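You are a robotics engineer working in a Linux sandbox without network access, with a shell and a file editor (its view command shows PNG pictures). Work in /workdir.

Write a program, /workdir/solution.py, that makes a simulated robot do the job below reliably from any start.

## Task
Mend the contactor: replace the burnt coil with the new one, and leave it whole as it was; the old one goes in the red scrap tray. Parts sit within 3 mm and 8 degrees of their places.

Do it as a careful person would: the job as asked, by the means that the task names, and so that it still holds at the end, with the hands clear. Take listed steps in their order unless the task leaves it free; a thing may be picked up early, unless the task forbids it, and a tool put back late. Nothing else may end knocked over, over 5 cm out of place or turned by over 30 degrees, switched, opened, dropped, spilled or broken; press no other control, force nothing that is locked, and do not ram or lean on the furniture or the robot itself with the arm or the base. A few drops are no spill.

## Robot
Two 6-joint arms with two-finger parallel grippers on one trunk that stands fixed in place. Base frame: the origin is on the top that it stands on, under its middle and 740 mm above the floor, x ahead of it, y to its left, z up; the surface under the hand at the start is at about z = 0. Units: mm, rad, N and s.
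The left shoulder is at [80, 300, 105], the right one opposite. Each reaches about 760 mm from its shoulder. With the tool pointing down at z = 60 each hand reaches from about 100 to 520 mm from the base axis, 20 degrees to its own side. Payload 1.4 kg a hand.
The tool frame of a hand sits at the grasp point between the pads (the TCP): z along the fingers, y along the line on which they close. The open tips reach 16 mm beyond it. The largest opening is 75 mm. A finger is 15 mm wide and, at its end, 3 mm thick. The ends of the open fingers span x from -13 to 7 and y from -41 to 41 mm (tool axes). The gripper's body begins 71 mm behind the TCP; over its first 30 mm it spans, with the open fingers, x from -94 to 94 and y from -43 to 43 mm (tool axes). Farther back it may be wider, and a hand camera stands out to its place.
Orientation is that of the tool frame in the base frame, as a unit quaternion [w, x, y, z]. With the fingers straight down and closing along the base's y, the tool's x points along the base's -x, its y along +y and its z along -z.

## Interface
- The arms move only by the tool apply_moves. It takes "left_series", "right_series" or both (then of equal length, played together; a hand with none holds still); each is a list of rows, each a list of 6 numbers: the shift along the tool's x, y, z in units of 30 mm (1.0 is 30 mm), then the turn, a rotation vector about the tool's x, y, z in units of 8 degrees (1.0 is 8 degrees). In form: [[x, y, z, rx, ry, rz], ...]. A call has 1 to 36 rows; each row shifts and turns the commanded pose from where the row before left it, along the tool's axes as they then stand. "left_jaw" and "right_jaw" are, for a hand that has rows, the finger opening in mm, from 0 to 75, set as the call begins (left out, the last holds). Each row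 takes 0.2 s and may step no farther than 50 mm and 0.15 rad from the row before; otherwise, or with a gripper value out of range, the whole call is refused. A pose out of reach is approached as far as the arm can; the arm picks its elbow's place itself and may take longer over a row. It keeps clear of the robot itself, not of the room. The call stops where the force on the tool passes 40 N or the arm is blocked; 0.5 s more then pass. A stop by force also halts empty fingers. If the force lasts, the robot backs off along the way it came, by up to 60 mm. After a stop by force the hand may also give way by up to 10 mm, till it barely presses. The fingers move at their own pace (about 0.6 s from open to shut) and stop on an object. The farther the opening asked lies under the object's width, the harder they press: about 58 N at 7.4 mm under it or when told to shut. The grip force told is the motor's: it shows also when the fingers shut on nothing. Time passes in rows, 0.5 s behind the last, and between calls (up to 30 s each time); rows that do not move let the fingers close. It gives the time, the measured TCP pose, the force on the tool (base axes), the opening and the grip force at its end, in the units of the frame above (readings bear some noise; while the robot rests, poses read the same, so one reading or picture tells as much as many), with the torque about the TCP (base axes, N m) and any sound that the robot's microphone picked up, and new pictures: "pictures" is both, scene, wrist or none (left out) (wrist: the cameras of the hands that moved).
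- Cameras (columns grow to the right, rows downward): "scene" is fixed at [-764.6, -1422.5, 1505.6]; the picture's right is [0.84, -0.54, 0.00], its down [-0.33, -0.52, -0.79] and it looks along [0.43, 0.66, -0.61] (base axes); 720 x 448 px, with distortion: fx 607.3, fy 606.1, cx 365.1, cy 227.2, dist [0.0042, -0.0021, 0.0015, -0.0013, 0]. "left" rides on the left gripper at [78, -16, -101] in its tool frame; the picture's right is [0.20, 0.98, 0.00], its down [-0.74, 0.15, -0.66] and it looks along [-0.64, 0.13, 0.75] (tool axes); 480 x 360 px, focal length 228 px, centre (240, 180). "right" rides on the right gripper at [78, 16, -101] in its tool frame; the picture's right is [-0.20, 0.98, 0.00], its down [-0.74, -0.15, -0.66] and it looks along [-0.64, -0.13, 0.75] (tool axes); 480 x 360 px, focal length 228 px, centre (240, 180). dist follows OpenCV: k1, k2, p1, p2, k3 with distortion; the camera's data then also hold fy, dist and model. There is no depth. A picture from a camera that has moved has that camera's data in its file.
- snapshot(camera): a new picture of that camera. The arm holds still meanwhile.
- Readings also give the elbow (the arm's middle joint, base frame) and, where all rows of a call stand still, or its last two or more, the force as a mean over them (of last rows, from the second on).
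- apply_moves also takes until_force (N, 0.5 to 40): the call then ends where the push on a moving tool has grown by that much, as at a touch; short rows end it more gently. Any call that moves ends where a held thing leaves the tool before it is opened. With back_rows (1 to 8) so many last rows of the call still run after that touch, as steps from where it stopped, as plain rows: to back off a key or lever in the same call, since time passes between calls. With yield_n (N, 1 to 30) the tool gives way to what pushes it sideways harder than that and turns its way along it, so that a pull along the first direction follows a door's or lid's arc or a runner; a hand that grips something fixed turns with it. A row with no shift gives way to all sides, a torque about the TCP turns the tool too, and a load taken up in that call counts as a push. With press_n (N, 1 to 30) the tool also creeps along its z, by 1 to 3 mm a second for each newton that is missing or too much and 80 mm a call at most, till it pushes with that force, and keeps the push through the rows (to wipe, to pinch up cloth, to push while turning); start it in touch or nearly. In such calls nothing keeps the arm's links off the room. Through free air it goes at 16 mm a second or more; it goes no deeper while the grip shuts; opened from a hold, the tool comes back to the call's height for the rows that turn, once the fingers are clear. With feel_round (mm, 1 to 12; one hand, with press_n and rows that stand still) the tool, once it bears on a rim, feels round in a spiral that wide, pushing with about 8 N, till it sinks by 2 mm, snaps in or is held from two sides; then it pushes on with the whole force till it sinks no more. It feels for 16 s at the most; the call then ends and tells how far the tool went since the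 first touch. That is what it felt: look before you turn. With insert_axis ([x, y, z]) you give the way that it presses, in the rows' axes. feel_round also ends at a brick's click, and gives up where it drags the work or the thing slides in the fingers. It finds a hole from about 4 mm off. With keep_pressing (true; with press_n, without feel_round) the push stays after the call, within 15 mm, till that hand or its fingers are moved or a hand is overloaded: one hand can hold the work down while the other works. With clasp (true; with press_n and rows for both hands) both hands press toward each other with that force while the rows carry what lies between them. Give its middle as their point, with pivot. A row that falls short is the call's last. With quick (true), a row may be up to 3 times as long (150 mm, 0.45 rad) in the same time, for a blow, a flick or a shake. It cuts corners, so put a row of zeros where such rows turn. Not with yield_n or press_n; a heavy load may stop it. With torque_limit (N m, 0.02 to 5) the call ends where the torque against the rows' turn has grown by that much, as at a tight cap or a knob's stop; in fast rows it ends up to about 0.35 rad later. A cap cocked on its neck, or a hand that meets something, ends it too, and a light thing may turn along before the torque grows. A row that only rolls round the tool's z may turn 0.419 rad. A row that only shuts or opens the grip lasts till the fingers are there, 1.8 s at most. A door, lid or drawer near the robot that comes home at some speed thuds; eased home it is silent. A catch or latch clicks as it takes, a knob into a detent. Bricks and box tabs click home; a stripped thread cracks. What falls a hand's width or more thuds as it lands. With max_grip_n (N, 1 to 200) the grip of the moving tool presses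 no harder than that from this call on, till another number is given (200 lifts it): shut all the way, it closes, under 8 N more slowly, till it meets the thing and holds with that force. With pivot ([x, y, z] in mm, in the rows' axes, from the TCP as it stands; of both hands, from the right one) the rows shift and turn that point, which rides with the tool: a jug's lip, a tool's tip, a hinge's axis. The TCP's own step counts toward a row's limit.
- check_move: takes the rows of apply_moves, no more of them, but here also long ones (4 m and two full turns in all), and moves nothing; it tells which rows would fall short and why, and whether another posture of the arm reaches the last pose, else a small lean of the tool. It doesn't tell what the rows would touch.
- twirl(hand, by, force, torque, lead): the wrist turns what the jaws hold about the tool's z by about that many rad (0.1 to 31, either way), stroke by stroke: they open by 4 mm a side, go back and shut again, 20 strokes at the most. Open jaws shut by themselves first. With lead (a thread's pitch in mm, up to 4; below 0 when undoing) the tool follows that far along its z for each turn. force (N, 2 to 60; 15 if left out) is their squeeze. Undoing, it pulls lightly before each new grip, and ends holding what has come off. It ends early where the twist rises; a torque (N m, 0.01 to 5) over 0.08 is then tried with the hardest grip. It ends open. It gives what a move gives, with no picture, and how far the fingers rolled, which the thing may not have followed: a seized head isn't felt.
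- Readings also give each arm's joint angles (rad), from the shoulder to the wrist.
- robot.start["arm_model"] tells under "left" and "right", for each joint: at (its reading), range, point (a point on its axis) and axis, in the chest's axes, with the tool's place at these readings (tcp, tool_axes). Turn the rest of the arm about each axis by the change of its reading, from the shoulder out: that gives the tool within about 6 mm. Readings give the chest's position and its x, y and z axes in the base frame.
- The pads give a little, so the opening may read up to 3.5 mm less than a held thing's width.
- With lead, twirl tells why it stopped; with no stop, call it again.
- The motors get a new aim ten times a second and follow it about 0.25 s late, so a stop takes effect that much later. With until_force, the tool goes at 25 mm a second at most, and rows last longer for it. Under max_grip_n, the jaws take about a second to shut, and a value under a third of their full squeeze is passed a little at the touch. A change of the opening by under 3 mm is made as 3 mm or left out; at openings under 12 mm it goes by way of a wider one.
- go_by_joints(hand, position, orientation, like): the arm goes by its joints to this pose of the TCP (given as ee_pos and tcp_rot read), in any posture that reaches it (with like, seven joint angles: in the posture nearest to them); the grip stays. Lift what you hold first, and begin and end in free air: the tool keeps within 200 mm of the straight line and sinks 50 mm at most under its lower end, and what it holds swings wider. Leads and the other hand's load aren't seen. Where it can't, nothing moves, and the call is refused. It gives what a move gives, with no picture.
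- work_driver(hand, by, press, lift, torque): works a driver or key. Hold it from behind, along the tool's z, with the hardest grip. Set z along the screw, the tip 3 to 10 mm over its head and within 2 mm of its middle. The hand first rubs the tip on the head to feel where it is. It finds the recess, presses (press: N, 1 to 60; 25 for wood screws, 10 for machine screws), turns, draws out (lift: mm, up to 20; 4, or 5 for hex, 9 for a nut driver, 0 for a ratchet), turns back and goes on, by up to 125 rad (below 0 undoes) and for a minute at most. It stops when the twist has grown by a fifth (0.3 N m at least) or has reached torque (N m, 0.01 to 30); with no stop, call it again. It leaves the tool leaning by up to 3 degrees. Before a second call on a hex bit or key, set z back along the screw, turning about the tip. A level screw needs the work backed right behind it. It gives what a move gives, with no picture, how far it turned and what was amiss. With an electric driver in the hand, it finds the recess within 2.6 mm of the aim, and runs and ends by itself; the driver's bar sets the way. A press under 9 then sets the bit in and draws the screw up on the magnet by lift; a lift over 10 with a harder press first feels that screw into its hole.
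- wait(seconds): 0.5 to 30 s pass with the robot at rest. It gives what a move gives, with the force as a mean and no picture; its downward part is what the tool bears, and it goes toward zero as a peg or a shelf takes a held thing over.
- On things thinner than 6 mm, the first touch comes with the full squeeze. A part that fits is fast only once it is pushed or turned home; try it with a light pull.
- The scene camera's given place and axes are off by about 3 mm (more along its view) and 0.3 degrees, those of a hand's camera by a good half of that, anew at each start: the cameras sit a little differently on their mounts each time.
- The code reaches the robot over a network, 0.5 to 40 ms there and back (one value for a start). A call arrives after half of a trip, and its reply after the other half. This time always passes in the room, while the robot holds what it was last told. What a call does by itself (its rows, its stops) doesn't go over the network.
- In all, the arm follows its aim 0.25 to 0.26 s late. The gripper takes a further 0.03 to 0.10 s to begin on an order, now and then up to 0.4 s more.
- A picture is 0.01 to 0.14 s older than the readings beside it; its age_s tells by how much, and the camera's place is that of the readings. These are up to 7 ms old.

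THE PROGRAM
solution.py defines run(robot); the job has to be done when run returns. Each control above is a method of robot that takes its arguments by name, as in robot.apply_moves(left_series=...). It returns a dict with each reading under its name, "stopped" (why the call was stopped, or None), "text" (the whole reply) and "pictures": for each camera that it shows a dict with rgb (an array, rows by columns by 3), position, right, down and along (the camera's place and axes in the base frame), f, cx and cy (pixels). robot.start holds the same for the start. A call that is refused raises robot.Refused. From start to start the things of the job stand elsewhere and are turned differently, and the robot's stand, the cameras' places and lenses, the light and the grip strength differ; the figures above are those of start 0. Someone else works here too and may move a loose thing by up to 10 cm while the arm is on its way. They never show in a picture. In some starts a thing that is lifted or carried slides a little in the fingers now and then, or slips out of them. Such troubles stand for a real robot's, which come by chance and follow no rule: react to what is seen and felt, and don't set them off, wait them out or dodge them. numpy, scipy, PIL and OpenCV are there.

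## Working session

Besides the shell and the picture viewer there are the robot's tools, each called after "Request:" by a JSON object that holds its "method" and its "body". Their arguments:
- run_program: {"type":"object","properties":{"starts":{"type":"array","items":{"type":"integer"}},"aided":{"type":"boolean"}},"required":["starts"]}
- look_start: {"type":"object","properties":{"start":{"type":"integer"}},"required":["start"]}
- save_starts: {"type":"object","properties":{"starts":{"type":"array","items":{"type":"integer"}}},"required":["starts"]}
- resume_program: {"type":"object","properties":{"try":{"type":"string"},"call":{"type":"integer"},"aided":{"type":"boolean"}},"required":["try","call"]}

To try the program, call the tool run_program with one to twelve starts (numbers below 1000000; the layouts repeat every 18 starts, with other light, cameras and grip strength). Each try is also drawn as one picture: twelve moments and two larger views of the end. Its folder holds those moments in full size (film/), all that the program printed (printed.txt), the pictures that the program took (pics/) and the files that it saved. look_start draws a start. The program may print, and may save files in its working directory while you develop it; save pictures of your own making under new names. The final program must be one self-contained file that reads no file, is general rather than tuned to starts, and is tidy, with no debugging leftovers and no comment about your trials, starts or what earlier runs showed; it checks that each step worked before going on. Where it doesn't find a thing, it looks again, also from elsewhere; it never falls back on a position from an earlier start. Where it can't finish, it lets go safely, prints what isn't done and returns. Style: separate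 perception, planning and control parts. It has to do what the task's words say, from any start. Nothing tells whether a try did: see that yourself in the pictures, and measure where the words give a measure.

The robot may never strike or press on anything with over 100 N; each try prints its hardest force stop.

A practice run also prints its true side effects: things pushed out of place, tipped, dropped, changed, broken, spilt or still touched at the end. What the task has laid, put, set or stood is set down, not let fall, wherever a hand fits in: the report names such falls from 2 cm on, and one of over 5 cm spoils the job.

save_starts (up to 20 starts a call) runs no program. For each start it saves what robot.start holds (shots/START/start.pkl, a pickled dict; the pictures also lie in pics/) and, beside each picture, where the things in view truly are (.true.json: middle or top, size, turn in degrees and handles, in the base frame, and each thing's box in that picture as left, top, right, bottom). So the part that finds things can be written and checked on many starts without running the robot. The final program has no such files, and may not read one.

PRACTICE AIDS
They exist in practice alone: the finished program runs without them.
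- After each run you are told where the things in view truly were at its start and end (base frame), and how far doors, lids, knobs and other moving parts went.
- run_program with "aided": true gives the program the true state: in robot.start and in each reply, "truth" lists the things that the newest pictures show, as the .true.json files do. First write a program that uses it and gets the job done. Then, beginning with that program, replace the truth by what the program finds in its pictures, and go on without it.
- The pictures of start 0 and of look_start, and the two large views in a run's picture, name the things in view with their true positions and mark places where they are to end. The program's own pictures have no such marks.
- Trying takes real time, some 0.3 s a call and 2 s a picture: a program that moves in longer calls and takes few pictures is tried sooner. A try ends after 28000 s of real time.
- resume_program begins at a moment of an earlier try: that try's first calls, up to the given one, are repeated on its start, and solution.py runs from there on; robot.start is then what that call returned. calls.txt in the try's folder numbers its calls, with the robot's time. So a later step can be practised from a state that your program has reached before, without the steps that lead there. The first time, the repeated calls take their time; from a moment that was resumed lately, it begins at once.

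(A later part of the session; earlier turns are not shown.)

```bash
cd /workdir && cat src/2_perception.py | sed -n 1,420p
```

```text
# =============================================================================
# Perception
# =============================================================================

def tone(rgb):
    """Colours as brightness and two hues, on a log scale where lighting only adds."""
    level = np.log(np.asarray(rgb, np.float32) + 15)
    red, green, blue = np.moveaxis(level, -1, 0)
    return np.stack([level.mean(-1), red - green, blue - green], -1)


def bell(values, mean, spread):
    """A normal density, but for a constant factor."""
    spread = np.asarray(spread, np.float32)
    return np.exp(-.5 * (((values - mean) / spread) ** 2).sum(-1)) / spread.prod()


TONES = tone([colour for colour, _, _ in MATERIALS.values()])
TONE_SPREADS = np.array([(light, hue, hue) for _, light, hue in MATERIALS.values()], np.float32)
GLARE = np.array([.45 if name in GLOSSY else .1 for name in MATERIALS], np.float32)[:, None, None]

# pose: where the model fits; quality: share of its edges that the picture shows;
# information: inverse covariance of a twist about the model's centre; support: edge points used.
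Match = namedtuple('Match', 'pose quality information support')


def reported_camera(picture):
    return pose_from_axes([picture[k] for k in ('right', 'down', 'along')], picture['position'])


def scatter(turn, shift, axes=np.eye(3)):
    """The covariance of a twist with these spreads about and along some axes."""
    frame = np.kron(np.eye(2), axes)
    spread = np.r_[np.broadcast_to(turn, 3), np.broadcast_to(shift, 3)]
    return frame @ np.diag(spread ** 2.) @ frame.T


def about(centre):
    """The matrix that restates a twist about the origin as one about a centre."""
    return np.block([[np.eye(3), np.zeros((3, 3))], [np.cross(centre, np.eye(3)), np.eye(3)]])


def entries(eye, rays, body):
    """For each solid of a body and each ray: at how many ray lengths it enters, or inf."""
    eye = apply(inv(body.pose), eye).astype(np.float32)
    planes = body.shape.planes.transpose(1, 0, 2)
    height = np.float32(body.slack) - planes[..., :3] @ eye - planes[..., 3]
    slope = planes[..., :3] @ (rays @ body.pose[:3, :3]).astype(np.float32).T
    reach = height[..., None] / np.where(np.abs(slope) < 1e-9, np.float32(1e-9), slope)
    enter = np.where(slope < 0, reach, 0).max(0)
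    leave = np.where(slope >= 0, reach, np.inf).min(0)
    return np.where(enter < leave, enter, np.inf)


def cast(eye, rays, bodies):
    """Depth and material of what rays meet of some bodies: inf and the bench if nothing."""
    depths = np.vstack([np.full(len(rays), np.inf)]
                       + [entries(eye, rays, body._replace(slack=0)) for body in bodies])
    materials = np.concatenate([[BENCH]] + [body.shape.materials for body in bodies])
    return depths.min(0), materials[depths.argmin(0)]


class View:
    """A picture, the pose of its camera, and the robot's parts that may block it."""

    def __init__(self, picture, camera, blockers, doubt=np.zeros((6, 6))):
        self.camera, self.eye, self.blockers = camera, camera[:3, 3], blockers
        self.doubt = doubt      # covariance of the camera's pose, as a twist about the origin
        self.anchored = False   # whether that pose has been corrected by this very picture
        self.focal = np.array([picture['f'], picture.get('fy', picture['f'])])
        self.middle = np.array([picture['cx'], picture['cy']]) - .5
        self.size = np.array(picture['rgb'].shape[1::-1])
        image = np.asarray(picture['rgb'], np.float32)
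        if picture.get('dist') is not None:
            lens = np.r_[np.c_[np.diag(self.focal), self.middle], [[0, 0, 1]]]
            image = cv2.undistort(image, lens, np.array(picture['dist'], float))
        self.image = cv2.GaussianBlur(image, (0, 0), .6)

    def doubt_at(self, point):
        """How far off a thing at a point may seem, for the camera's pose not being known."""
        return about(point) @ self.doubt @ about(point).T

    def project(self, points):
        """Pixels and depths of points."""
        local = (points - self.eye) @ self.camera[:3, :3]
        pixels = local[..., :2] / np.maximum(local[..., 2:], 1) * self.focal + self.middle
        return pixels, local[..., 2]

    def rays(self, pixels):
        plane = (pixels - self.middle) / self.focal
        return np.c_[plane, np.ones(len(plane))] @ self.camera[:3, :3].T

    def inside(self, pixels):
        return ((pixels > 2) & (pixels < self.size - 3)).all(-1)

    def colours(self, pixels):
        where = pixels.astype(np.float32)
        return cv2.remap(self.image, where[..., 0], where[..., 1], cv2.INTER_CUBIC,
                         borderMode=cv2.BORDER_REPLICATE).clip(0)

    def sees(self, points, others):
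        """Which points lie in the picture with nothing in front of them."""
        pixels, depth = self.project(points)
        seen = (depth > 20) & self.inside(pixels)
        for body in [*others, *self.blockers]:
            seen[seen] = (entries(self.eye, points[seen] - self.eye, body) >= 1).all(0)
        return seen

    def paint(self, rate):
        """A picture of values that are worked out from the rays of every fourth pixel."""
        pixels = np.mgrid[2:self.size[0]:4, 2:self.size[1]:4].T
        values = np.float32(rate(self.rays(pixels.reshape(-1, 2)))).T.reshape(*pixels.shape[:2], -1)
        return cv2.resize(values, tuple(self.size), interpolation=cv2.INTER_NEAREST)

    def blocked(self, others):
        """A mask of the pixels that the robot or some other bodies cover."""
        return self.paint(lambda rays: sum(np.isfinite(entries(self.eye, rays, body)).any(0)
                                           for body in [*others, *self.blockers])) > 0

    def lighting(self):
        """The picture's brightness and colour cast, told by how the bench looks in it."""
        pixels = np.mgrid[2:self.size[0]:4, 2:self.size[1]:4].T.reshape(-1, 2)
        rays = self.rays(pixels)
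        ground = self.eye + rays * self.eye[2] / np.maximum(-rays[:, 2:], 1e-3)
        near = (np.abs(ground[:, :2] - (250, 0)) < (300, 500)).all(1)
        tones = tone(self.image[pixels[near, 1], pixels[near, 0]]) - TONES[BENCH]
        tint = np.zeros(3)
        for spread in ((.5, .08, .1), (.4, .05, .07), (.3, .04, .05)):
            weight = np.exp(-.5 * (((tones - tint) / spread) ** 2).sum(1))
            tint = weight @ tones / (weight.sum() + 10)
        return tint.astype(np.float32)

    @cached_property
    def odds(self):
        """Per material and pixel, the log odds that the pixel shows that material."""
        tones = tone(self.image) - self.lighting()
        tones[self.image.min(2) > 240, 1:] = 0
        density = np.array([bell(tones, mean, spread) for mean, spread in zip(TONES, TONE_SPREADS)])
        for name, colour in SHEEN.items():
            density[list(MATERIALS).index(name)] += .4 * bell(tones, tone(colour), (.2, .11, .15))
        return np.log((1 - GLARE) * density / (.5 * density[BENCH] + 3) + GLARE).clip(max=2.5)


def edge_points(view, shape, frame, others):
    """Points on a model's visible edges, with normals, weights and the materials beside them."""
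    ends = apply(frame, shape.edges)
    span = np.linalg.norm(np.diff(view.project(ends)[0], axis=1)[:, 0], axis=1)
    counts = np.clip(np.round((span - 1.5) / 2.5), 0, 150).astype(int)
    edge = np.repeat(np.arange(len(ends)), counts)
    rank = np.arange(len(edge)) - np.repeat(np.cumsum(counts) - counts, counts)
    along = ends[edge, 1] - ends[edge, 0]
    points = ends[edge, 0] + along * ((rank + .8) / (counts[edge] + .6))[:, None]
    seen = view.sees(points, [Body(shape, frame, -.25), *others])
    points, along, edge = points[seen], along[seen], edge[seen]
    pixels = view.project(points)[0]
    tangents = view.project(points + .01 * along)[0] - pixels
    normals = tangents[:, ::-1] * (-1, 1) / np.linalg.norm(tangents, axis=1, keepdims=True)

    # Edges that run side by side in the picture blur together, so they count for less.
    weights = np.ones(len(points))
    i, j = cKDTree(pixels).query_pairs(2.8, output_type='ndarray').T
    gap = np.abs(((pixels[i] - pixels[j]) * normals[i]).sum(1))
    parallel = np.abs((normals[i] * normals[j]).sum(1)) > .9
    crowded = (edge[i] != edge[j]) & parallel & (gap > .4) & (gap < 2.2)
    weights[i[crowded]] = weights[j[crowded]] = .25

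    beside = np.r_[pixels - 1.3 * normals, pixels + 1.3 * normals]
    sides = cast(view.eye, view.rays(beside), [Body(shape, frame), *others, *view.blockers])[1]
    return points, normals, weights, sides.reshape(2, -1)


def edge_evidence(view, pixels, normals, sides, reach):
    """Offsets along the normals at which the picture has an edge, and how well each one fits."""
    steps = np.arange(-reach - 2, reach + 2.01, .5)
    across = pixels[:, None] + steps[:, None] * normals[:, None]
    tangents = (normals[:, ::-1] * (1, -1))[:, None]
    profile = sum(view.colours(across + k * tangents) for k in (-1.2, 0, 1.2)) / 3
    slope = np.linalg.norm(profile[:, 4:-2] - profile[:, 2:-4], axis=2)
    before, peak, after = slope[:, :-2], slope[:, 1:-1], slope[:, 2:]
    bend = np.minimum(before - 2 * peak + after, -1e-6)
    offsets = steps[4:-4] + np.clip(.25 * (before - after) / bend, -.3, .3)
    strength = ((peak >= after) & (peak > before)) * peak ** 2 / (peak ** 2 + 64)

    tones = tone(profile)
    jump = tones[:, 7:-1] - tones[:, 1:-7]
    expected = (TONES[sides[1]] - TONES[sides[0]])[:, None]
    spread = np.hypot(*TONE_SPREADS[sides])[:, None] * (1, .8, .8) + .15 * np.abs(expected)
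    jump, expected = jump / spread, expected / spread
    scale = np.clip((jump * expected).sum(2) / ((expected ** 2).sum(2) + 1e-6), .6, 1.2)
    likeness = np.exp(-.5 * ((jump - scale[..., None] * expected) ** 2).sum(2))
    unknown_ground = np.where((sides == BENCH).any(0), .2, .05)[:, None]
    return offsets, strength * np.minimum(1, unknown_ground + 1.5 * likeness)


def fit(view, shape, guess, doubt, others=(), reaches=(4, 2.5, 1.5), twist=np.zeros(6)):
    """Pull a model from a guess, known with some doubt, onto the picture's edges."""
    centre, prior = apply(guess, shape.centre), inv(doubt)
    for reach in reaches:
        frame = twisted(guess, twist, centre)
        points, normals, weights, sides = edge_points(view, shape, frame, others)
        if len(points) < 10:
            return Match(guess, 0., np.zeros((6, 6)), 0.)
        model, pixels = apply(inv(frame), points), view.project(points)[0]
        offsets, evidence = edge_evidence(view, pixels, normals, sides, reach)
        for blur in reach * np.array([.5, .45, .4, .3, .25, .25]):
            points = apply(twisted(guess, twist, centre), model)
            moved, depth = view.project(points)
            misses = offsets - ((moved - pixels) * normals).sum(1, keepdims=True)
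            votes = evidence * np.exp(-.5 * (misses / blur) ** 2)
            best = np.arange(len(points)), votes.argmax(1)
            trust = weights * votes[best] * evidence[best] / (votes.sum(1) + .15)
            trust /= (2.5 * blur) ** 2
            slope = np.c_[normals * view.focal, -(normals * (moved - view.middle)).sum(1)]
            slope = slope / depth[:, None] @ view.camera[:3, :3].T
            jacobian = np.c_[np.cross(points - centre - twist[3:], slope), slope]
            information = jacobian.T @ (jacobian * trust[:, None])
            step = np.linalg.solve(information + prior,
                                   jacobian.T @ (trust * misses[best]) - prior @ twist)
            twist = np.r_[rotvec(rot(step[:3]) @ rot(twist[:3])), twist[3:] + step[3:]]
    shown = (evidence * np.exp(-.5 * (misses / .7) ** 2)).max(1)
    return Match(twisted(guess, twist, centre), weights @ shown / weights.sum(),
                 information, weights.sum())


def track(view, shape, guess, doubt, others=(), tries=8):
    """Fit a model from its guessed pose and from some poses round it, and keep the best."""
    twists = np.random.default_rng(0).multivariate_normal(np.zeros(6), doubt, tries)
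    matches = [fit(view, shape, guess, doubt, others, twist=twist)
               for twist in [np.zeros(6), *twists]]
    centre = apply(guess, shape.centre)

    def merit(match):
        twist = twist_between(guess, match.pose, centre)
        return match.quality - .004 * twist @ np.linalg.solve(doubt, twist)

    return max(matches, key=merit)


def fit_jointly(views, shape, guess, doubt, others):
    """Fit a model to one view after the other, each of which adds to what is known of its pose."""
    matches = []
    for view in views:
        centre = apply(guess, shape.centre)
        seeming = doubt + view.doubt_at(centre)
        match = fit(view, shape, guess, seeming, others, (6, 4, 2.5, 1.5))
        twist = doubt @ np.linalg.solve(seeming, twist_between(guess, match.pose, centre))
        noise = 2 * inv(match.information + inv(scatter(10, 3000)))
        guess, doubt = twisted(guess, twist, centre), doubt - doubt @ inv(seeming + noise) @ doubt
        matches.append(match)
    support = np.array([match.support for match in matches])
    quality = support @ [match.quality for match in matches] / (support.sum() + 1e-6)
    return matches[-1]._replace(quality=quality, support=support.sum())


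SIGHTS = Rotation.random(600, 0).as_matrix()   # frames whose z are directions from all round


@lru_cache
def aspects(shape):
    """For each of the sights, points with their materials: 120 on a shape, and 40 just round it."""
    cells, found = np.argwhere(np.ones((26, 26))), []
    for sight in SIGHTS:
        outline = (shape.corners - shape.centre) @ sight[:, :2]
        spots = outline.min(0) + (cells / cells.max() * 1.2 - .1) * np.ptp(outline, axis=0)
        eye = shape.centre + 3000 * sight[:, 2]
        rays = shape.centre + spots @ sight[:, :2].T - eye
        depth, materials = cast(eye, rays, [Body(shape)])
        hit = np.isfinite(depth)
        gap, nearest = cKDTree(cells[hit]).query(cells)
        materials[~hit] = np.bincount(materials[hit]).argmax()
        chosen = [np.flatnonzero(mask)[np.linspace(0, mask.sum() - 1, count).astype(int)]
                  for mask, count in ((hit, 120), ((gap > 1.1) & (gap < 3), 40))]
        found.append(np.c_[eye + rays * depth[hit][nearest, None], materials][np.r_[*chosen]])
    return np.float32(found)[..., :3], np.int16(found)[..., 3]


class ColourMatcher:
    """Rates poses of a model by the colours that one view has there.

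    Other bodies are masked out, but for the ground: those on which the thing may lie."""

    def __init__(self, view, shape, others, ground):
        self.view, self.shape = view, shape
        depth, behind = view.paint(lambda rays: cast(view.eye, rays, ground)).transpose(2, 0, 1)
        explained = np.take_along_axis(view.odds, behind.astype(int)[None], 0).clip(0)
        odds = (view.odds - explained * (behind != BENCH)) * ~view.blocked(others)
        self.odds, self.depth = np.pad(odds, ((0, 0), (1, 1), (1, 1))), np.pad(depth, 1)

    def rate(self, frames):
        """The mean log odds of the model's colours at some poses, less those just round it."""
        if len(frames) > 2000:
            return np.concatenate([self.rate(half) for half in np.array_split(frames, 2)])
        towards = (self.view.eye - apply(frames, self.shape.centre[None])) @ frames[:, :3, :3]
        sight = (towards[:, 0] @ SIGHTS[:, :, 2].T).argmax(1)
        points, materials = (values[sight] for values in aspects(self.shape))
        pixels, depth = self.view.project(apply(frames, points))
        column, row = np.moveaxis(np.clip(pixels + 1.5, 0, self.view.size + 1).astype(int), 2, 0)
        odds = self.odds[materials, row, column] * (depth > 1) * (depth < self.depth[row, column] + 5)
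        return odds[:, :120].mean(1) - odds[:, 120:].clip(0).mean(1) / 2


class Terrain:
    """The heights of the bench and of some bodies on it."""

    def __init__(self, bodies):
        self.heights = np.zeros((1200, 1200), np.float32)
        solids = [apply(body.pose, solid) for body in bodies for solid in body.shape.solids]
        for solid in sorted(solids, key=lambda solid: solid[:, 2].max()):
            cv2.fillConvexPoly(self.heights, cv2.convexHull(self._cells(solid)), solid[:, 2].max())

    @staticmethod
    def _cells(points):
        return (points[..., :2] / 1.5 + 600.5).clip(0, 1199).astype(np.int32)

    def settle(self, shape, frames):
        """The poses in which a shape comes to rest if it is lowered from some poses and let tip."""
        if len(frames) > 2000:
            return np.concatenate([self.settle(shape, half) for half in np.array_split(frames, 2)])
        turns, middles = frames[:, :3, :3].copy(), apply(frames, shape.mass_centre[None])
        todo = np.arange(len(frames))
        for step in (0, .25, .2, .2, .15, .1, .07, .05, .03, .02, .01, .005, 0):
            arms = (shape.skin - shape.mass_centre) @ turns[todo].transpose(0, 2, 1)
            column, row = np.moveaxis(self._cells(middles[todo] + arms), 2, 0)
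            needs = self.heights[row, column] - arms[..., 2]
            level, give = needs.max(1, keepdims=True), 6 * step + .03
            load = np.exp((needs - level) / give)[..., None]
            load, arms = load / load.sum(1, keepdims=True), arms[..., :2]
            prop = (load * arms).sum(1, keepdims=True)
            stiffness = (load * (arms - prop)).transpose(0, 2, 1) @ (arms - prop) / give
            lean = np.linalg.solve(stiffness + np.eye(2), prop.transpose(0, 2, 1))[..., 0]
            lean *= np.minimum(1, step / (np.linalg.norm(lean, axis=1, keepdims=True) + 1e-9))
            turns[todo] = rot(np.c_[lean[:, 1], -lean[:, 0], 0 * level]) @ turns[todo]
            moved, middles[todo, :, 2] = np.abs(middles[todo, :, 2] - level)[:, 0], level
            todo = todo if len(todo) < len(frames) or step else todo[moved > .5]
            if not len(todo):
                break
        return pose(turns, middles[:, 0] - turns @ shape.mass_centre)


def grid(step, reach):
    """Level shifts on a square grid, up to so many steps each way."""
    line = np.arange(-reach, reach + 1) * step
    return np.array([(x, y, 0) for x in line for y in line])


def turns(degrees):
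    """Upright poses over the origin, at some headings."""
    return upright(yaw=np.radians(degrees))


def strewn(middle, radius, stances=np.eye(4)[None], yaw=0, swing=np.pi):
    """Some stances, strewn all over a disc, at headings that lie within a swing of a yaw."""
    count = int(np.clip(radius ** 2 / 5, 300, 12000) * np.sqrt(len(stances)))
    area, bearing, turn = np.random.default_rng(0).random((3, count))
    x, y = radius * np.sqrt(area) * [np.cos(2 * np.pi * bearing), np.sin(2 * np.pi * bearing)]
    places = upright(middle[0] + x, middle[1] + y, 0, yaw + swing * (2 * turn - 1))
    return places @ np.resize(stances, places.shape)


class Sighting(namedtuple('Sighting', 'score match')):
    """A place where a model fits, with the scores of its colours and of its edges."""

    @property
    def merit(self):
        quality, support = self.match.quality, self.match.support
        return min(self.score, 2.5) + 6 * quality * support / (support + 30)


class Search:
    """Looks for a model in some views: first by its colours, then by its edges.

    If a ground is given, the thing may lie anyhow on those bodies or on the bench."""

    # How a thing may be off a pose that it was tried in: the spreads of its turn and of its shift.
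    ON_THE_BENCH = scatter((.006, .006, .12), (12, 12, 1.5))
    PERCHED = scatter((.1, .1, .12), (6, 6, 4))

    def __init__(self, views, shape, others, ground=()):
        self.views, self.shape, self.bodies = views, shape, [*others, *ground]
        self.matchers = [ColourMatcher(view, shape, others, ground) for view in views]
        self.terrain = Terrain(ground) if ground else None
        self.step, self.swing = min(shape.size / 12, 15), 15 / shape.size   # of a small variation
        self.random = np.random.default_rng(0)

    def _rate(self, frames):
        return sum(matcher.rate(frames) for matcher in self.matchers)

    def _settle(self, frames):
        return self.terrain.settle(self.shape, frames) if self.terrain else frames

    def _shaken(self, frames, count, spread):
        """Variants of each of some poses. The first variant is the pose itself."""
        x, y, yaw = spread * self.random.normal(size=(3, count, 1)) * (np.arange(count) > 0)[:, None]
        middles = apply(frames, self.shape.centre[None])[:, 0].T
        places = upright(middles[0] + self.step * x, middles[1] + self.step * y, 0, self.swing * yaw)
        return self._settle((places @ upright(*-middles[:2]) @ frames).reshape(-1, 4, 4))

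    def _leaders(self, frames, count):
        """The best of some poses: no two alike, and not all in one place."""
        scores, chosen = self._rate(frames), []
        middles, axes = apply(frames, self.shape.centre[None])[:, 0], frames[:, :3, :3]
        for _ in range(count):
            best = scores.argmax()
            apart, agree = np.linalg.norm(middles - middles[best], axis=1), (axes * axes[best]).sum(1)
            scores[apart < self.shape.size] -= .5 / count
            scores[(apart < 2.4 * self.step) & (agree[:, 2] > .9)
                   & (np.abs(agree[:, 0]) > np.cos(2 * self.swing))] = -np.inf
            chosen.append(frames[best])
        return np.array(chosen)

    def breed(self, seeds, count):
        """The poses in which the colours fit best, bred from some seeds."""
        frames = self._leaders(self._settle(seeds), 3 * count)
        for spread in (1, .6, .3):
            trials = self._shaken(frames, 30, spread)
            best = self._rate(trials).reshape(30, -1).argmax(0)
            frames = trials.reshape(30, -1, 4, 4)[best, np.arange(len(frames))]
        return self._leaders(frames, count)
```

```bash
cd /workdir && cat src/2_perception.py | sed -n 420,730p
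```

```text
        return self._leaders(frames, count)

    def _sightings(self, score, frame):
        """A lying thing is fitted to all views jointly; for a standing one, any view will do."""
        flat = any(np.abs((frame - stance)[2] * (15, 15, 15, 1)).max() < .7
                   for stance in self.shape.stances) if self.terrain else True
        doubt = self.ON_THE_BENCH if flat else self.PERCHED
        return [Sighting(score, fit_jointly(views, self.shape, frame, doubt, self.bodies))
                for views in ([self.views] if self.terrain else [[view] for view in self.views])]

    def locate(self, seeds, hints=()):
        """The best sighting. Hints are poses that are tried as they are."""
        frames = np.array([*self.breed(seeds, 14 if self.terrain else 7), *hints])
        found = [Sighting(-9, Match(np.eye(4), 0, None, 0))]
        for score, frame in zip(self._rate(frames), frames):
            found += self._sightings(score, frame) if score > -.5 else []
        best = max(found, key=lambda sighting: sighting.merit)
        for frame in self._shaken(best.match.pose[None], 8, 1) if best.merit > 0 else ():
            found += self._sightings(best.score, frame if self.terrain else levelled(frame))
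        return max(found, key=lambda sighting: sighting.merit)


class Calibration:
    """A Kalman filter for the contactor's place and the errors of the joints and cameras.

    The contactor is fixed to the bench, so each picture of it tells where that camera is."""

    CONTACTOR = slice(0, 3)
    CAMERA = {'scene': slice(3, 9), 'left': slice(9, 15), 'right': slice(15, 21)}
    ARM = {'left': slice(21, 27), 'right': slice(27, 33)}

    def __init__(self):
        mount, arm = [.004] * 3 + [1.5] * 3, [.022, .012, .016, .025, .03, .045]
        spreads = [.2, 30, 30] + [.006] * 3 + [4] * 3 + 2 * mount + 2 * arm
        self.state, self.covariance = np.zeros(33), np.diag(np.square(spreads))

    @property
    def contactor(self):
        yaw, x, y = self.state[self.CONTACTOR]
        return upright(x, y, 0, yaw)

    def put_contactor(self, frame):
        self.state[self.CONTACTOR] = heading(frame), *frame[:2, 3]

    def joint_errors(self, side):
        return self.state[self.ARM[side]]

    def loosen(self, side, travel):
        """Play and sag change the joints' errors, the more the farther they have turned."""
        index = np.r_[self.ARM[side]]
        self.covariance[index, index] += (.001 + .003 * np.minimum(travel / .1, 1)) ** 2

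    def camera(self, name, nominal, arm=None):
        """A camera's true pose, and the twist about the origin that each unknown gives it."""
        effect, frame = np.zeros((6, 33)), nominal
        if arm is not None:
            tool, points, axes = arm
            effect[:, self.ARM[name]] = np.c_[axes, np.cross(points, axes)].T
            frame = tool @ nominal
        effect[:, self.CAMERA[name]] = about(-frame[:3, 3]) @ np.kron(np.eye(2), frame[:3, :3])
        return frame @ twisted(np.eye(4), self.state[self.CAMERA[name]], np.zeros(3)), effect

    def seeming(self, effect, centre):
        """The twist about a centre by which each unknown seems to move the contactor."""
        jacobian = -about(centre) @ effect
        jacobian[2:5, self.CONTACTOR] += np.eye(3)
        return jacobian

    def update(self, jacobian, twist, match):
        """Take in that the contactor was seen off its place. Tells whether that is believable."""
        noise = inv(match.information + inv(scatter(1, 300))) * 2 + scatter(.0008, .12)
        expected = jacobian @ self.covariance @ jacobian.T + noise
        if twist @ np.linalg.solve(expected, twist) > 300 * match.quality ** 3 + match.support / 20:
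            return False
        gain = self.covariance @ jacobian.T @ inv(expected)
        self.state += gain @ twist
        self.covariance -= gain @ expected @ gain.T
        return True


class World:
    """What is where, as far as the pictures have shown.

    A part is seated in the contactor, loose at a known pose, lost since some pose, or in a hand."""

    def __init__(self):
        self.calibration = Calibration()
        self.contactor_found = False
        self.seated = ('burnt coil', *MENDED[1:])
        self.loose, self.lost = {}, {}
        self.tumbled = set()   # things that were lost sight of, and may lie any way up since
        self.shunned = []      # places on the bench that turned out not to be free

    def seat(self, name):
        return raised(self.calibration.contactor, PARTS[name].seat)

    def pose(self, name):
        return self.seat(name) if name in self.seated else self.loose[name]

    def forget(self, name):
        self.seated = tuple(part for part in self.seated if part != name)
        self.loose.pop(name, None)
        self.lost.pop(name, None)

    def lose(self, name, last):
        self.forget(name)
        self.lost[name] = last
        self.tumbled |= {name} & set(PARTS)

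    def put(self, name, frame):
        """Note a loose thing's pose. It looks the same turned half round: the nearer way counts."""
        last = self.loose.get(name, self.lost.get(name, frame))
        self.forget(name)
        self.loose[name] = max(frame, frame @ upright(yaw=np.pi),
                               key=lambda way: np.sum(way[:3, :3] * last[:3, :3]))

    def contactor(self, but=None):
        seated = tuple(part for part in self.seated if part != but)
        return Body(contactor_shape(seated), self.calibration.contactor, .8)

    def body(self, name):
        if name == 'contactor':
            return self.contactor()
        return Body(SHAPES[name], self.loose[name], 8 if name == 'leaflet' else 2)

    def bodies(self, *but):
        """All known things, but for the named ones."""
        bodies = [self.body(name) for name in self.loose if name not in but]
        if self.contactor_found and 'contactor' not in but:
            bodies.append(self.contactor(*set(but) & set(self.seated)))
        return bodies

    def holders(self):
        """The known things that a part may be in or on."""
        return ['contactor'] + ['scrap tray'] * ('scrap tray' in self.loose)

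    def place_of(self, name, frame=None):
        """What a part is in, over or against: the 'contactor', the 'scrap tray' or the 'bench'."""
        points = apply(self.pose(name) if frame is None else frame,
                       lattice(SHAPES[name].low, SHAPES[name].high, 15))
        for place in self.holders():
            shape, frame, _ = self.body(place)
            if (np.abs(apply(inv(frame), points)[:, :2]) < shape.high[:2] + 3).all(1).any():
                return place
        return 'bench'

    def astray(self, name):
        """Whether a loose part lies anyhow, rather than standing upright on the bare bench."""
        return name in PARTS and name in self.loose and (
            slant(self.loose[name]) > .12 or self.loose[name][2, 3] > 12
            or self.place_of(name) != 'bench')

    def in_tray(self, name):
        if name not in self.loose or 'scrap tray' not in self.loose:
            return False
        local = inv(self.loose['scrap tray']) @ self.loose[name]
        return bool((np.abs(apply(local, SHAPES[name].centre)) < (62, 47, 34)).all())


class Eyes:
    """Takes pictures and keeps the world up to date with them."""

    def __init__(self, robot, world, hands):
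        self.robot, self.world, self.hands = robot, world, hands
        self.calibration = world.calibration

    def view(self, name, picture=None):
        """A camera's view, its pose corrected by the contactor wherever that shows."""
        if picture is None:
            picture = self.robot.snapshot(camera=name)['pictures'][name]
        view, effect = self._view(name, picture)
        if self.world.contactor_found and self._calibrate(view, effect):
            view, _ = self._view(name, picture)
            view.anchored = True
        return view

    def _view(self, name, picture):
        own = self.hands.get(name)
        if own is None:
            camera, effect = self.calibration.camera(name, reported_camera(picture))
        else:
            camera, effect = self.calibration.camera(name, own.mount, own.arm.chain(own.joints))
        blockers = [Body(MAST), Body(FEET, slack=-3)]
        for hand in self.hands.values():
            blockers += hand.bodies(2)[1:] if hand is own else hand.bodies(4)
        view = View(picture, camera, blockers, effect @ self.calibration.covariance @ effect.T)
        return view, effect

    def _calibrate(self, view, effect):
        shape, frame, _ = self.world.contactor()
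        centre, others = apply(frame, shape.centre), self.world.bodies('contactor')
        jacobian = self.calibration.seeming(effect, centre)
        doubt = jacobian @ self.calibration.covariance @ jacobian.T + scatter(.003, .7)
        blur = np.sqrt(np.trace(doubt[3:, 3:])) * view.focal[0] / max(view.project(centre)[1], 90)
        if blur < 5:
            match = track(view, shape, frame, 2 * doubt, others, 2)
        else:
            match = track(view, shape, frame, 2 * doubt, others, 8)
            seeds = strewn(centre, 60, yaw=heading(frame), swing=.1)
            for place in Search([view], shape, others).breed(seeds, 3):
                twist = twist_between(frame, place, centre)
                rival = fit(view, shape, frame, 2 * doubt, others, (8, 6, 4, 2.5, 1.5), twist)
                match = max(match, rival, key=lambda m: m.quality)
        return (match.quality > .42 and match.support > 50 and self.calibration.update(
            jacobian, twist_between(frame, match.pose, centre), match))

    # ---- finding things. Each method tells whether the thing shows, and notes where it is.

    def find_contactor(self, views):
        search = Search(views, self.world.contactor().shape, self.world.bodies())
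        score, match = search.locate(strewn((270, 0), 380, swing=np.pi / 2))
        if score > .4 and match.quality > .45:
            self.calibration.put_contactor(match.pose)
            self.world.contactor_found = True
        return self.world.contactor_found

    def find_leaflet(self, views):
        score, match = Search(views, SHAPES['leaflet'], ()).locate(strewn((480, 0), 330, swing=1.1))
        if score > .5 and match.quality > .4:
            self.world.loose['leaflet'] = match.pose
        return 'leaflet' in self.world.loose

    def _accept(self, name, sighting, least):
        if sighting.merit > least and sighting.match.quality > .3:
            self.world.put(name, sighting.match.pose)
            return True
        return False

    def find_standing(self, name, views, middle, radius, least=2.4, **headings):
        """Look round a point for a thing that stands on the bench."""
        hints = [self.world.loose[name]] if name in self.world.loose else []
        search = Search(views, SHAPES[name], self.world.bodies(name))
        return self._accept(name, search.locate(strewn(middle, radius, **headings), hints), least)

    def find_fallen(self, name, views, middle, radius, least=3.4):
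        """Look round a point for a part that may lie any way up, also on or in other things."""
        world, shape = self.world, SHAPES[name]
        hints = [world.loose[name]] if name in world.loose else []
        if np.linalg.norm((world.seat(name)[:3, 3] - middle)[:2]) < radius + 10:
            hints += [raised(world.seat(name), height) for height in (0, 7, 14, 25)]
        stances = [stance for stance in shape.stances if stance[2, :2].sum() >= 0]
        leaflet = [world.body(thing) for thing in {'leaflet'} & set(world.loose)]
        ground = [body._replace(slack=0) for body in world.bodies(name, 'leaflet')]
        seeds = strewn(middle, radius, np.array(stances))
        return self._accept(name, Search(views, shape, leaflet, ground).locate(seeds, hints), least)

    def find_again(self, name, view):
        """Look for a loose thing where it was, then as far round as it may have been moved."""
        known = self.world.loose[name]
        middle = apply(known, SHAPES[name].centre)
        if name in self.world.tumbled or self.world.astray(name):
            return self.find_fallen(name, [view], middle, 20, 2.8)
        return (self.find_standing(name, [view], middle, 25, 3.9, yaw=heading(known), swing=.25)
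                or self.find_standing(name, [view], middle, 160, 3))

    # ---- close looks

    def refine(self, name, view):
        """Correct the pose of a loose part that has only just been seen."""
        known = self.world.loose[name]
        turn = .04 if self.world.astray(name) else (.006, .006, .04)
        doubt = scatter(turn, 2.5) + view.doubt_at(known[:3, 3]) / 4
        match = track(view, SHAPES[name], known, doubt, self.world.bodies(name))
        if match.quality > .35 and match.support > 50:
            self.world.put(name, match.pose)

    def sits(self, name, view):
        """Whether a part shows in its seat."""
        seat = self.world.seat(name)
        match = track(view, SHAPES[name], seat, scatter(.03, 2), self.world.bodies(name))
        twist = twist_between(seat, match.pose, apply(seat, SHAPES[name].centre))
        return (match.quality > .3 and np.linalg.norm(twist[:3]) < .1
                and np.abs(twist[3:]).max() < 3.2)

    def measure_held(self, hand, view):
        """Update where the held part is in the fingers. Tells whether it shows there."""
        shape, tool, others = SHAPES[hand.load], hand.pose, self.world.bodies()
        firm = scatter((.008, .012, .008), (1.2, 1.2, 1), tool[:3, :3])
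        loose = scatter((.012, .05, .012), (2.5, 1.5, 2.5), tool[:3, :3])
        view.blockers = [body for body in view.blockers if body.shape is not shape]
        match = track(view, shape, tool @ hand.gripped_at, firm, others, 4)
        slides = [track(view, shape, hand.held_pose, loose, others)]
        if slides[0].quality < .5:
            down = backed(tool, -1)[:3, 3] - tool[:3, 3]
            slides += [fit(view, shape, twisted(hand.held_pose, np.r_[turn * tool[:3, 1], slide * down],
                                                tool[:3, 3]), loose, others)
                       for slide in range(0, 28, 3) for turn in (-.3, -.15, 0, .15, .3)]
        slid = max(slides, key=lambda m: m.quality)
        if slid.quality > max(match.quality + .1, .28):
            match, hand.gripped_at = slid, inv(tool) @ slid.pose
        if match.quality > .28:
            hand.load_pose = inv(tool) @ match.pose
        view.blockers.append(Body(shape, hand.held_pose, 3))
        return match.quality > .28

    def bare(self, view, name, frame):
        """Whether the bench is bare where a part is to stand and round it, as far as that shows."""
        shape = SHAPES[name]
        points = apply(frame, lattice(shape.low - 15, shape.high + 15, 7)) * (1, 1, 0)
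        pixels = view.project(points[view.sees(points, self.world.bodies())])[0]
        column, row = pixels.round().astype(int).T
        return (view.odds[BENCH, row, column] < -1.8).sum() < .12 * len(pixels) + 20
```

```bash
cd /workdir && cat src/3_planning.py
```

```text
# =============================================================================
# Planning
# =============================================================================

# pose: that of the tool in the part's frame; width: that of the part between the fingers.
Grip = namedtuple('Grip', 'cost pose width')
# target: the pose in which the part is to be left; place: what it is then in or on.
Plan = namedtuple('Plan', 'cost hand grip target place')


def ranked(options):
    """The possible ones of some grips or plans, cheapest first."""
    return sorted((option for option in options if option.cost < np.inf), key=lambda o: o.cost)


# ---- keeping clear

def gaps(points, bodies, exact=False):
    """For each point, a lower bound on its distance from the nearest of some bodies."""
    points = np.asarray(points, np.float32)
    least = np.full(points.shape[:-1], np.inf, np.float32)
    for body in bodies:
        local = apply(inv(body.pose).astype(np.float32), points.reshape(-1, 3)).T
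        for planes in body.shape.planes if exact else body.shape.bulk:
            gap = (planes[:, :3] @ local + planes[:, 3:]).max(0) - body.slack
            least = np.minimum(least, gap.reshape(least.shape))
    return least


@lru_cache
def hand_outline(opening, fine=False):
    """Balls (x, y, z, radius in the tool frame) that outline a hand."""
    points = [np.unique(gripper_shape(opening).corners, axis=0),
              lattice((-90, -46, -64), (8, 46, -64), 12 if fine else 33)]
    if fine:
        z, far, *faces = np.transpose(FINGER[::-1])
        points.append([(x, side * (opening / 2 + np.interp(level, z, y)), level)
                       for level, y, side in product(range(16, -60, -4), faces, (-1, 1))
                       for x in np.linspace(np.interp(level, z, far), 7, 6)])
    balls = [(80, 0, -105, 30), (40, 0, -112, 20), (-44, 0, -120, 42), (-44, 0, -170, 45)]
    return np.r_[np.pad(np.vstack(points), ((0, 0), (0, 1))), balls]


def clearance(arm, joints, outline, bodies):
    """How far the hand and the forearm stay from some bodies, and from the bench."""
    tool, points, _ = arm.chain(joints)
    share = np.linspace(0, 1, 5)[:, None]
    forearm = points[..., 2:3, :] * (1 - share) + points[..., 3:4, :] * share
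    centres = np.concatenate([apply(tool, outline[:, :3]), forearm], -2)
    radii = np.r_[outline[:, 3], [45] * 5]
    return (gaps(centres, bodies) - radii).min(-1), (centres[..., 2] - radii).min(-1)


def between(knots, count):
    """Evenly spaced postures on the straight pieces between knots (the second last axis)."""
    share = np.arange(1, count + 1)[:, None] / count
    pieces = knots[..., :-1, None, :] * (1 - share) + knots[..., 1:, None, :] * share
    return np.concatenate([knots[..., :1, :], pieces.reshape(knots.shape[:-2] + (-1, 6))], -2)


def detours(arm, start, goal):
    """Pairs of postures to pass through: over the straight way, at various heights."""
    line = between(np.array([start, goal]), 4)
    tools = arm.tool(line)
    low, high = sorted(tools[[0, -1], 2, 3])
    levels = np.array([low + 25, high, high + 20, high + 50])
    joints, room = arm.solve(np.array([[raised(tool, level - tool[2, 3]) for level in levels]
                                       for tool in tools]))
    stops = [(i, joints[i, j]) for i, j in np.argwhere(room > .02)]
    return np.array([line[[1, 3]]] + [(a, b) for (i, a), (j, b) in product(stops, stops) if i < j])


def route(arm, start, goal, outline, bodies, cruise, laden):
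    """A path of postures that keeps clear of some bodies, and at a cruising height over the bench.

    A load is carried no higher than need be."""
    def rate(vias):
        ends = np.ones((len(vias), 1, 1))
        paths = between(np.concatenate([ends * start, vias, ends * goal], 1), 12)
        clear, height = clearance(arm, paths, outline, bodies)
        steps = (np.linalg.norm(np.diff(arm.tool(paths)[..., :3, 3], axis=1), axis=2)
                 + 60 * np.linalg.norm(np.diff(paths, axis=1), axis=2))
        toll = (1 + (np.maximum(0, 32 - clear) / 9) ** 2 + (np.maximum(0, cruise - height) / 12) ** 2
                + laden * height / 60)
        costs = (steps * np.maximum(toll[:, 1:], toll[:, :-1])).sum(1)
        best = costs.argmin()
        return vias[best], paths[best], np.minimum(clear, height)[best], np.cumsum(np.r_[0, steps[best]])

    vias, random = detours(arm, start, goal), np.random.default_rng(0)
    for spread in (.3, .25, .2, .15, .1, .07, .05, .03):
        best, path, clear, way = rate(vias)
        if (clear >= np.minimum(24, np.minimum(clear[0] + way / 5, clear[-1] + (way[-1] - way) / 5)) - 2).all():
            break
        shaken = best + spread * random.normal(size=(60, 2, 6)) * (1, 1, 1, 1, .5, 1)
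        vias = np.r_[best[None], shaken.clip(*(arm.limits + (.06, -.06)).T)]
    if clear.min() < min(6, clear[0] - 4, clear[-1] - 4):
        raise Trouble('there is no clear way for the arm')
    return path


# ---- grips

def jaw_gap(width):
    """The opening with which the fingers go round something of that width."""
    return int(min(75, width + 18))


# For each axis of a part, the turn that makes fingers which close along y close along that axis.
ACROSS = {'x': rot([0, 0, np.pi / 2]), 'y': np.eye(3), 'z': rot([np.pi / 2, 0, 0])}


def usual_grips(name, for_contactor):
    """Grips from above on an upright part. A coil on the bench may be held either way."""
    part = PARTS[name]
    faces = part.faces[:2 if 'coil' in name and not for_contactor else 1]
    return [Grip(abs(tilt - 15) / 12, pose(ACROSS[axis], (0, 0, part.grip))
                 @ pointing_down(0, *np.radians([way, tilt])), width)
            for (axis, width, _), way, tilt in product(faces, (0, 180), range(0, 41, 5))]


@lru_cache
def pinches(name):
    """Grips on a part from all round and of all depths. The more of the pads bears, the better."""
    shape, grips = SHAPES[name], []
    part, pad = [Body(shape, slack=0)], lattice((-28, 0, -13), (7, 0, 16), 2)
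    pad = pad[pad[:, 0] > np.interp(pad[:, 2], *np.transpose(FINGER[::-1])[:2])]
    tries = np.array([pointing_down(0, *np.radians([way, tilt])) @ upright(-2, 0, depth - 16)
                      for way, tilt, depth in product((0, 180), range(0, 360, 6), range(-18, 19, 3))])
    for axis, width, middle in PARTS[name].faces:
        tools, outline = pose(ACROSS[axis], middle) @ tries, hand_outline(jaw_gap(width - 12), True)
        areas = np.min([4 * (gaps(apply(tools, pad + (0, y, 0)), part, True) < 0).sum(1)
                        for y in (1 - width / 2, width / 2 - 1)], 0)
        clear = (gaps(apply(tools, outline[:, :3]), part, True) - outline[:, 3]).min(1)
        levers = np.linalg.norm(apply(inv(tools), shape.mass_centre[None])[:, 0] - (2, 0, 8), axis=1)
        grips += [Grip(2 + (400 + 10 * lever) / area + 10 / (80 - width), tool, width)
                  for tool, area, lever, free in zip(tools, areas, levers, clear > 2)
                  if free and area > 45]
    return grips


def cramp(name, grip, frame, bodies=()):
    """What it costs if the hand slants much, or has little room on its way down to a part at a pose."""
    tool, outline = frame @ grip.pose, hand_outline(jaw_gap(grip.width), True)
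    tilt = np.pi - slant(tool)
    if tilt > 1:
        return np.inf
    points, foot = apply(tool, outline[:, :3]), SHAPES[name].levels(frame)[0]
    clear = (points[:, 2] - outline[:, 3]).min() - foot * (foot < 6)
    if bodies and clear > 2:
        way = [points, *(apply(backed(tool, back), outline[:, :3]) for back in (6, 14, 25))]
        clear = min(clear, (gaps(way, bodies, True) - outline[:, 3]).min() + 1)
    return 2 * tilt ** 2 + 15 / clear if clear > 2 else np.inf


def leaned(name, stance, grip):
    """A stance, or a pose that drops gently into it, if that spares the hand much slant."""
    shape, tool = SHAPES[name], stance @ grip.pose
    axis, excess = -np.sign(tool[2, 0]) * tool[:3, 1], np.pi - slant(tool) - .55
    if not .01 < excess < 1.1 or abs(axis[2]) > .2:
        return stance
    return shape.resting(rot(min(excess, .6 * shape.tipping(stance, axis)) * axis) @ stance[:3, :3])


def leaving(name, grip, stance):
    """What it costs to leave a part in a stance from a grip."""
    frame = leaned(name, stance, grip)
    return cramp(name, grip, frame) + 3 * np.linalg.norm(frame[2, :3] - stance[2, :3])


@lru_cache
def righting_grips(name):
    """For each stance of a part, grips that bring it nearer to upright, with all the cost to come."""
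    grips, stances = pinches(name), SHAPES[name].stances
    taking = np.array([[6 + grip.cost + cramp(name, grip, stance, [Body(SHAPES[name], stance)])
                        for grip in grips] for stance in stances])
    leave = np.array([[leaving(name, grip, stance) for grip in grips] for stance in stances])
    ahead = np.r_[0, [np.inf] * (len(stances) - 1)]
    for _ in range(4):
        totals = taking + (leave + ahead[:, None]).min(0)
        ahead[1:] = totals[1:].min(1)
    return [ranked(grip._replace(cost=cost) for grip, cost in zip(grips, row)) for row in totals]


def settled(name, frame, level):
    """The pose that a part drops into when it is let go, touching a level surface at that height."""
    shape = SHAPES[name]
    edge = shape.corners[apply(frame, shape.corners)[:, 2].argmin()]
    rest = Terrain(()).settle(shape, raised(frame, 50)[None])[0]
    return upright(*(apply(frame, edge) - apply(rest, edge))[:2], level) @ rest


def distinct(plans, count):
    """For each hand, the first few of some plans whose grips differ in more than depth."""
    kinds = {}
    for plan in plans:
        turn = tuple((3 * plan.grip.pose[:3, :3]).round().ravel())
        kinds.setdefault(plan.hand, {}).setdefault(turn, plan)
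    return [plan for kind in kinds.values() for plan in list(kind.values())[:count]]


def open_height(name, frame, tool):
    """How far over a tool pose its open fingers are well clear of a part."""
    return SHAPES[name].levels(frame)[1] - tool[2, 3] + 42


def likeliest_seat(misses):
    """How far off its seeming place a seat most likely is, given the offsets that missed it.

    The pictures tell least about x, as the camera looks that way."""
    offsets = grid(.5, 12)

    def catches(tries):
        return .9 * np.exp(-((np.reshape(tries, (-1, 1, 3)) - offsets)[..., :2] / 1.3) ** 4).prod(2)

    odds = bell(offsets, 0, (2.2, 1, 1)) * (1 - catches(misses)).prod(0)
    return offsets[(catches(offsets) @ odds).argmax()]


class Planner:
    """Chooses hands, grips, places and ways."""

    def __init__(self, world, hands):
        self.world, self.hands = world, hands
        self.random = np.random.default_rng(0)
        self.whim = 0   # by how much costs are shaken, so that what has failed is not repeated
        self.refused = {side: [] for side in hands}   # tool poses that a hand cannot be taken to

    def _shaken(self, cost):
        return cost + self.whim * self.random.random()

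    def obstacles(self, hand, *but, resting=False):
        """What a hand has to keep clear of; the other arm is where it is, or at rest."""
        bodies = self.world.bodies(*but) + [Body(MAST, slack=6), Body(FEET, slack=5)]
        for other in self.hands.values():
            if other is not hand:
                bodies += other.bodies(35, self.rest(other) if resting else None)
        return bodies

    # ---- postures and ways

    @staticmethod
    def rest(hand):
        """The posture in which an arm is out of the way."""
        position = hand.arm.foot + (150, 105 * HANDS[hand.side], 185)
        return hand.arm.solve(pointing_down(position, 0, .35))[0]

    @staticmethod
    def lookout(hand, inward):
        """The posture from which a hand's camera looks over the bench, turned inward."""
        side = HANDS[hand.side]
        position = hand.arm.foot + (170 * np.cos(inward / 4), -side * 170 * np.sin(inward / 4), 185)
        return hand.arm.solve(pointing_down(position, -side * inward, .3))[0]

    def viewpoints(self, point):
        """Hands and postures from which a camera sees a point well: best first, no two alike."""
        found, chosen, point = [], [], np.array([*point[:2], 20])
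        for hand in self.hands.values():
            bearing, bodies = np.arctan2(*(point - hand.arm.foot)[1::-1]), self.obstacles(hand, resting=True)
            for distance, pitch, swing in product((250, 310, 400, 520), (.2, .45, .7, .95), (-1, -.5, 0, .5, 1)):
                eye = point - distance * pointing_down(point, bearing + swing, pitch)[:3, 2]
                tool = pointing_down(eye, bearing + swing, pitch - .35) @ upright(*-hand.mount[:3, 3])
                joints, room = hand.arm.solve(tool)
                clear, height = clearance(hand.arm, joints, hand_outline(75), bodies)
                if room > .05 and clear > 20 and height > 110:
                    hidden = gaps(np.linspace(eye, point, 30)[:-4], self.world.bodies()).min() < 0
                    found.append((self._shaken(distance / 70 + pitch + 3 * hidden), hand, joints, eye))
        for _, hand, joints, eye in sorted(found, key=lambda item: item[0]):
            if all(np.linalg.norm(eye - other) > 130 for _, _, other in chosen):
                chosen.append((hand, joints, eye))
        return [(hand, joints) for hand, joints, _ in chosen]

    def route(self, hand, goal, start=None):
        outline = hand_outline(round(hand.opening))
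        if hand.load:
            load = apply(hand.load_pose, lattice(SHAPES[hand.load].low, SHAPES[hand.load].high, 35))
            outline = np.r_[outline, np.pad(load, ((0, 0), (0, 1)))]
        cruise = 130 if self.world.lost else 58
        return route(hand.arm, hand.joints if start is None else start, goal, outline,
                     self.obstacles(hand), cruise, bool(hand.load))

    def lift(self, name, frame, place):
        """How far a part at some pose has to rise to be clear of a place."""
        level = {'contactor': self.world.contactor(name).shape.high[2] + 15, 'scrap tray': 65}
        return max(30, level.get(place, 0) - SHAPES[name].levels(frame)[0])

    def escape(self, hand):
        """How far a laden hand has to rise for its load to be clear of what is under it."""
        name, frame = hand.load, hand.held_pose
        level = {'contactor': self.world.contactor().shape.high[2] + 15, 'scrap tray': 65}
        return level.get(self.world.place_of(name, frame), 30) - SHAPES[name].levels(frame)[0]

    def hover(self, name, frame, grip, place):
        """How high over its grip on a part the hand comes and goes."""
        return max(self.lift(name, frame, place), open_height(name, frame, frame @ grip.pose))

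    # ---- grips and places

    def strain(self, hand, name, grips, frames, place):
        """For each grip and each pose of a part, how awkward it is there; inf where impossible."""
        tools = frames @ np.array([grip.pose for grip in grips])[:, None]
        height = min(self.hover(name, frames[0], grip, place) for grip in grips) + 8
        joints, room = hand.arm.solve(np.array([tools, raised(tools, height)]))
        cost, usable = np.full(tools.shape[:2], np.inf), room.min(0) > .03
        for refused in self.refused[hand.side]:
            usable &= np.abs((tools - refused) * (100, 100, 100, 1)).max((2, 3)) > 12
        if usable.any():
            joints, room = joints[:, usable], room[:, usable].min(0)
            bodies = self.obstacles(hand, name, *{place} & {'contactor'}, resting=True)
            outline = hand_outline(jaw_gap(min(grip.width for grip in grips)))
            clear = clearance(hand.arm, joints, outline, bodies)[0].min(0)
            reach = np.linalg.norm(tools[usable, :2, 3] - hand.arm.foot[:2], axis=1)
            cost[usable] = np.where(clear > 2, (
                10 * np.maximum(0, .25 - room) + np.maximum(0, 30 - clear) ** 2 / 120
                + np.abs(joints[0, :, 5]) / 2 + np.abs(reach - 290) / 100
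                + np.maximum(0, 210 - reach) / 20), np.inf)
        return cost

    def options(self, name, grips, frames, place):
        """The hands and grips that can serve one of some poses, as plans, best first."""
        plans = []
        for hand in self.hands.values() if grips else ():
            for grip, costs in zip(grips, self.strain(hand, name, grips, frames, place)):
                cost = self._shaken(grip.cost + costs.min())
                plans.append(Plan(cost, hand, grip, frames[costs.argmin()], place))
        return ranked(plans)

    def targets(self, name, place):
        """The poses in which a part may end in the contactor or in the tray, and what each costs."""
        if place == 'contactor':
            frames = self.world.seat(name) @ np.array(turns((0, 180) if 'coil' in name else (0,)))
            return frames, np.zeros(len(frames))
        frames = np.array([upright(x, 0, TRAY_FLOOR) @ turn
                           for x, turn in product((-22, 0, 22), turns(range(0, 360, 30)))])
        return self.world.pose(place) @ frames, np.abs(frames[:, 0, 3]) / 20

    def spots(self, name):
        """Free poses for a part on the bench round the contactor, and what each costs."""
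        middle = self.world.calibration.contactor[:3, 3]
        places = middle + grid(30, 11)
        distance = np.linalg.norm(places - middle, axis=1)
        bodies = self.world.bodies(name) + [Body(MAST, slack=70), Body(FEET, slack=25)]
        free = gaps(places + (0, 0, 5), bodies, True) - np.hypot(*SHAPES[name].high[:2])
        cost = distance / 100 + np.maximum(0, 45 - free) / 15
        for other in set(self.world.loose) & set(PARTS) - {name}:
            apart = np.linalg.norm(places - self.world.loose[other][:3, 3], axis=1)
            cost += np.maximum(0, (170 if other == 'new coil' else 120) - apart) / 10
        for point in self.world.shunned:
            cost += np.maximum(0, 110 - np.linalg.norm(places - point, axis=1)) / 5
        keep = np.flatnonzero((free > 15) & (distance < 330) & (places[:, 0] > 60))
        headings = turns(range(0, 360, 30))
        frames = [upright(*place) @ turn for place, turn in product(places[keep], headings)]
        return np.array(frames).reshape(-1, 4, 4), np.repeat(cost[keep], len(headings))

    def setdowns(self, name, pickups, stance, onward=None):
        """Plans that follow some pickups by laying the part on the bench in a stance.

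        If onward plans are given, one of their grips has to be able to take it from there."""
        places, costs = self.spots(name)
        plans = []
        if onward is not None:
            costs = costs + 5 + np.min([np.full(len(costs), np.inf)] + [
                plan.cost + self.strain(plan.hand, name, [plan.grip], places @ stance, 'bench')[0]
                for plan in distinct(onward, 2)], 0)
        places, costs = places[costs < np.inf], costs[costs < np.inf]
        for pickup in distinct(pickups, 2) if len(places) else ():
            frames = places @ leaned(name, stance, pickup.grip)
            total = costs + self.strain(pickup.hand, name, [pickup.grip], frames, 'bench')[0]
            for _ in range(2):
                target = frames[total.argmin()]
                plans.append(pickup._replace(cost=pickup.cost + total.min(), target=target, place='bench'))
                total[np.linalg.norm(frames[:, :3, 3] - target[:3, 3], axis=1) < 70] = np.inf
        return plans

    def deliveries(self, name, place):
        """Plans that take an upright part to a place, or on the bench to where that is easier."""
        source, plans, onward = self.world.place_of(name), [], None
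        pickups = self.options(name, usual_grips(name, source == 'contactor'),
                               self.world.pose(name)[None], source)
        if place != 'bench':
            (frames, costs), grips = self.targets(name, place), usual_grips(name, place == 'contactor')
            for pickup in pickups:
                if pickup.grip.width in [grip.width for grip in grips]:
                    total = costs + self.strain(pickup.hand, name, [pickup.grip], frames, place)[0]
                    plans.append(pickup._replace(cost=pickup.cost + total.min(),
                                                 target=frames[total.argmin()], place=place))
            if min([plan.cost for plan in plans], default=np.inf) < 13:
                return ranked(plans)
            onward = self.options(name, grips, frames, place)[:1]
        return ranked(plans + self.setdowns(name, pickups, np.eye(4), onward))

    def rightings(self, name, pickups):
        """Plans that follow some pickups by standing the part upright, or a step nearer to that."""
        branches, plans = [], []
        for lying, (stance, grips) in enumerate(zip(SHAPES[name].stances, righting_grips(name))):
            usable = ranked(plan._replace(cost=plan.cost + leaving(name, plan.grip, stance))
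                            for plan in pickups)
            onward = [Plan(grip.cost, hand, grip, None, 'bench')
                      for grip, hand in product(grips, self.hands.values())]
            if usable and onward:
                branches.append((usable[0].cost + onward[0].cost * bool(lying), usable, stance,
                                 onward if lying else None))
        for bound, *branch in sorted(branches, key=lambda branch: branch[0]):
            if not plans or bound < plans[0].cost:
                plans = ranked(plans + self.setdowns(name, *branch))
        return plans

    def transfers(self, name, place):
        """Plans for taking a part to the 'bench', 'scrap tray' or 'contactor', or toward it."""
        plans = [] if self.world.astray(name) else self.deliveries(name, place)
        if plans or name in self.world.seated:
            return plans
        frame = self.world.pose(name)
        near = [body for body in self.world.bodies(name) if gaps([frame[:3, 3]], [body])[0] < 160]
        near.append(Body(SHAPES[name], frame))
        grips = ranked(grip._replace(cost=grip.cost + cramp(name, grip, frame, near))
                       for grip in usual_grips(name, True) + pinches(name))
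        return self.rightings(name, self.options(name, grips, frame[None], self.world.place_of(name)))

    def unloadings(self, hand):
        """Plans for putting what a hand holds on the bench."""
        grip = Grip(0, inv(hand.load_pose), hand.load_width)
        return self.rightings(hand.load, [Plan(0, hand, grip, None, 'bench')])
```

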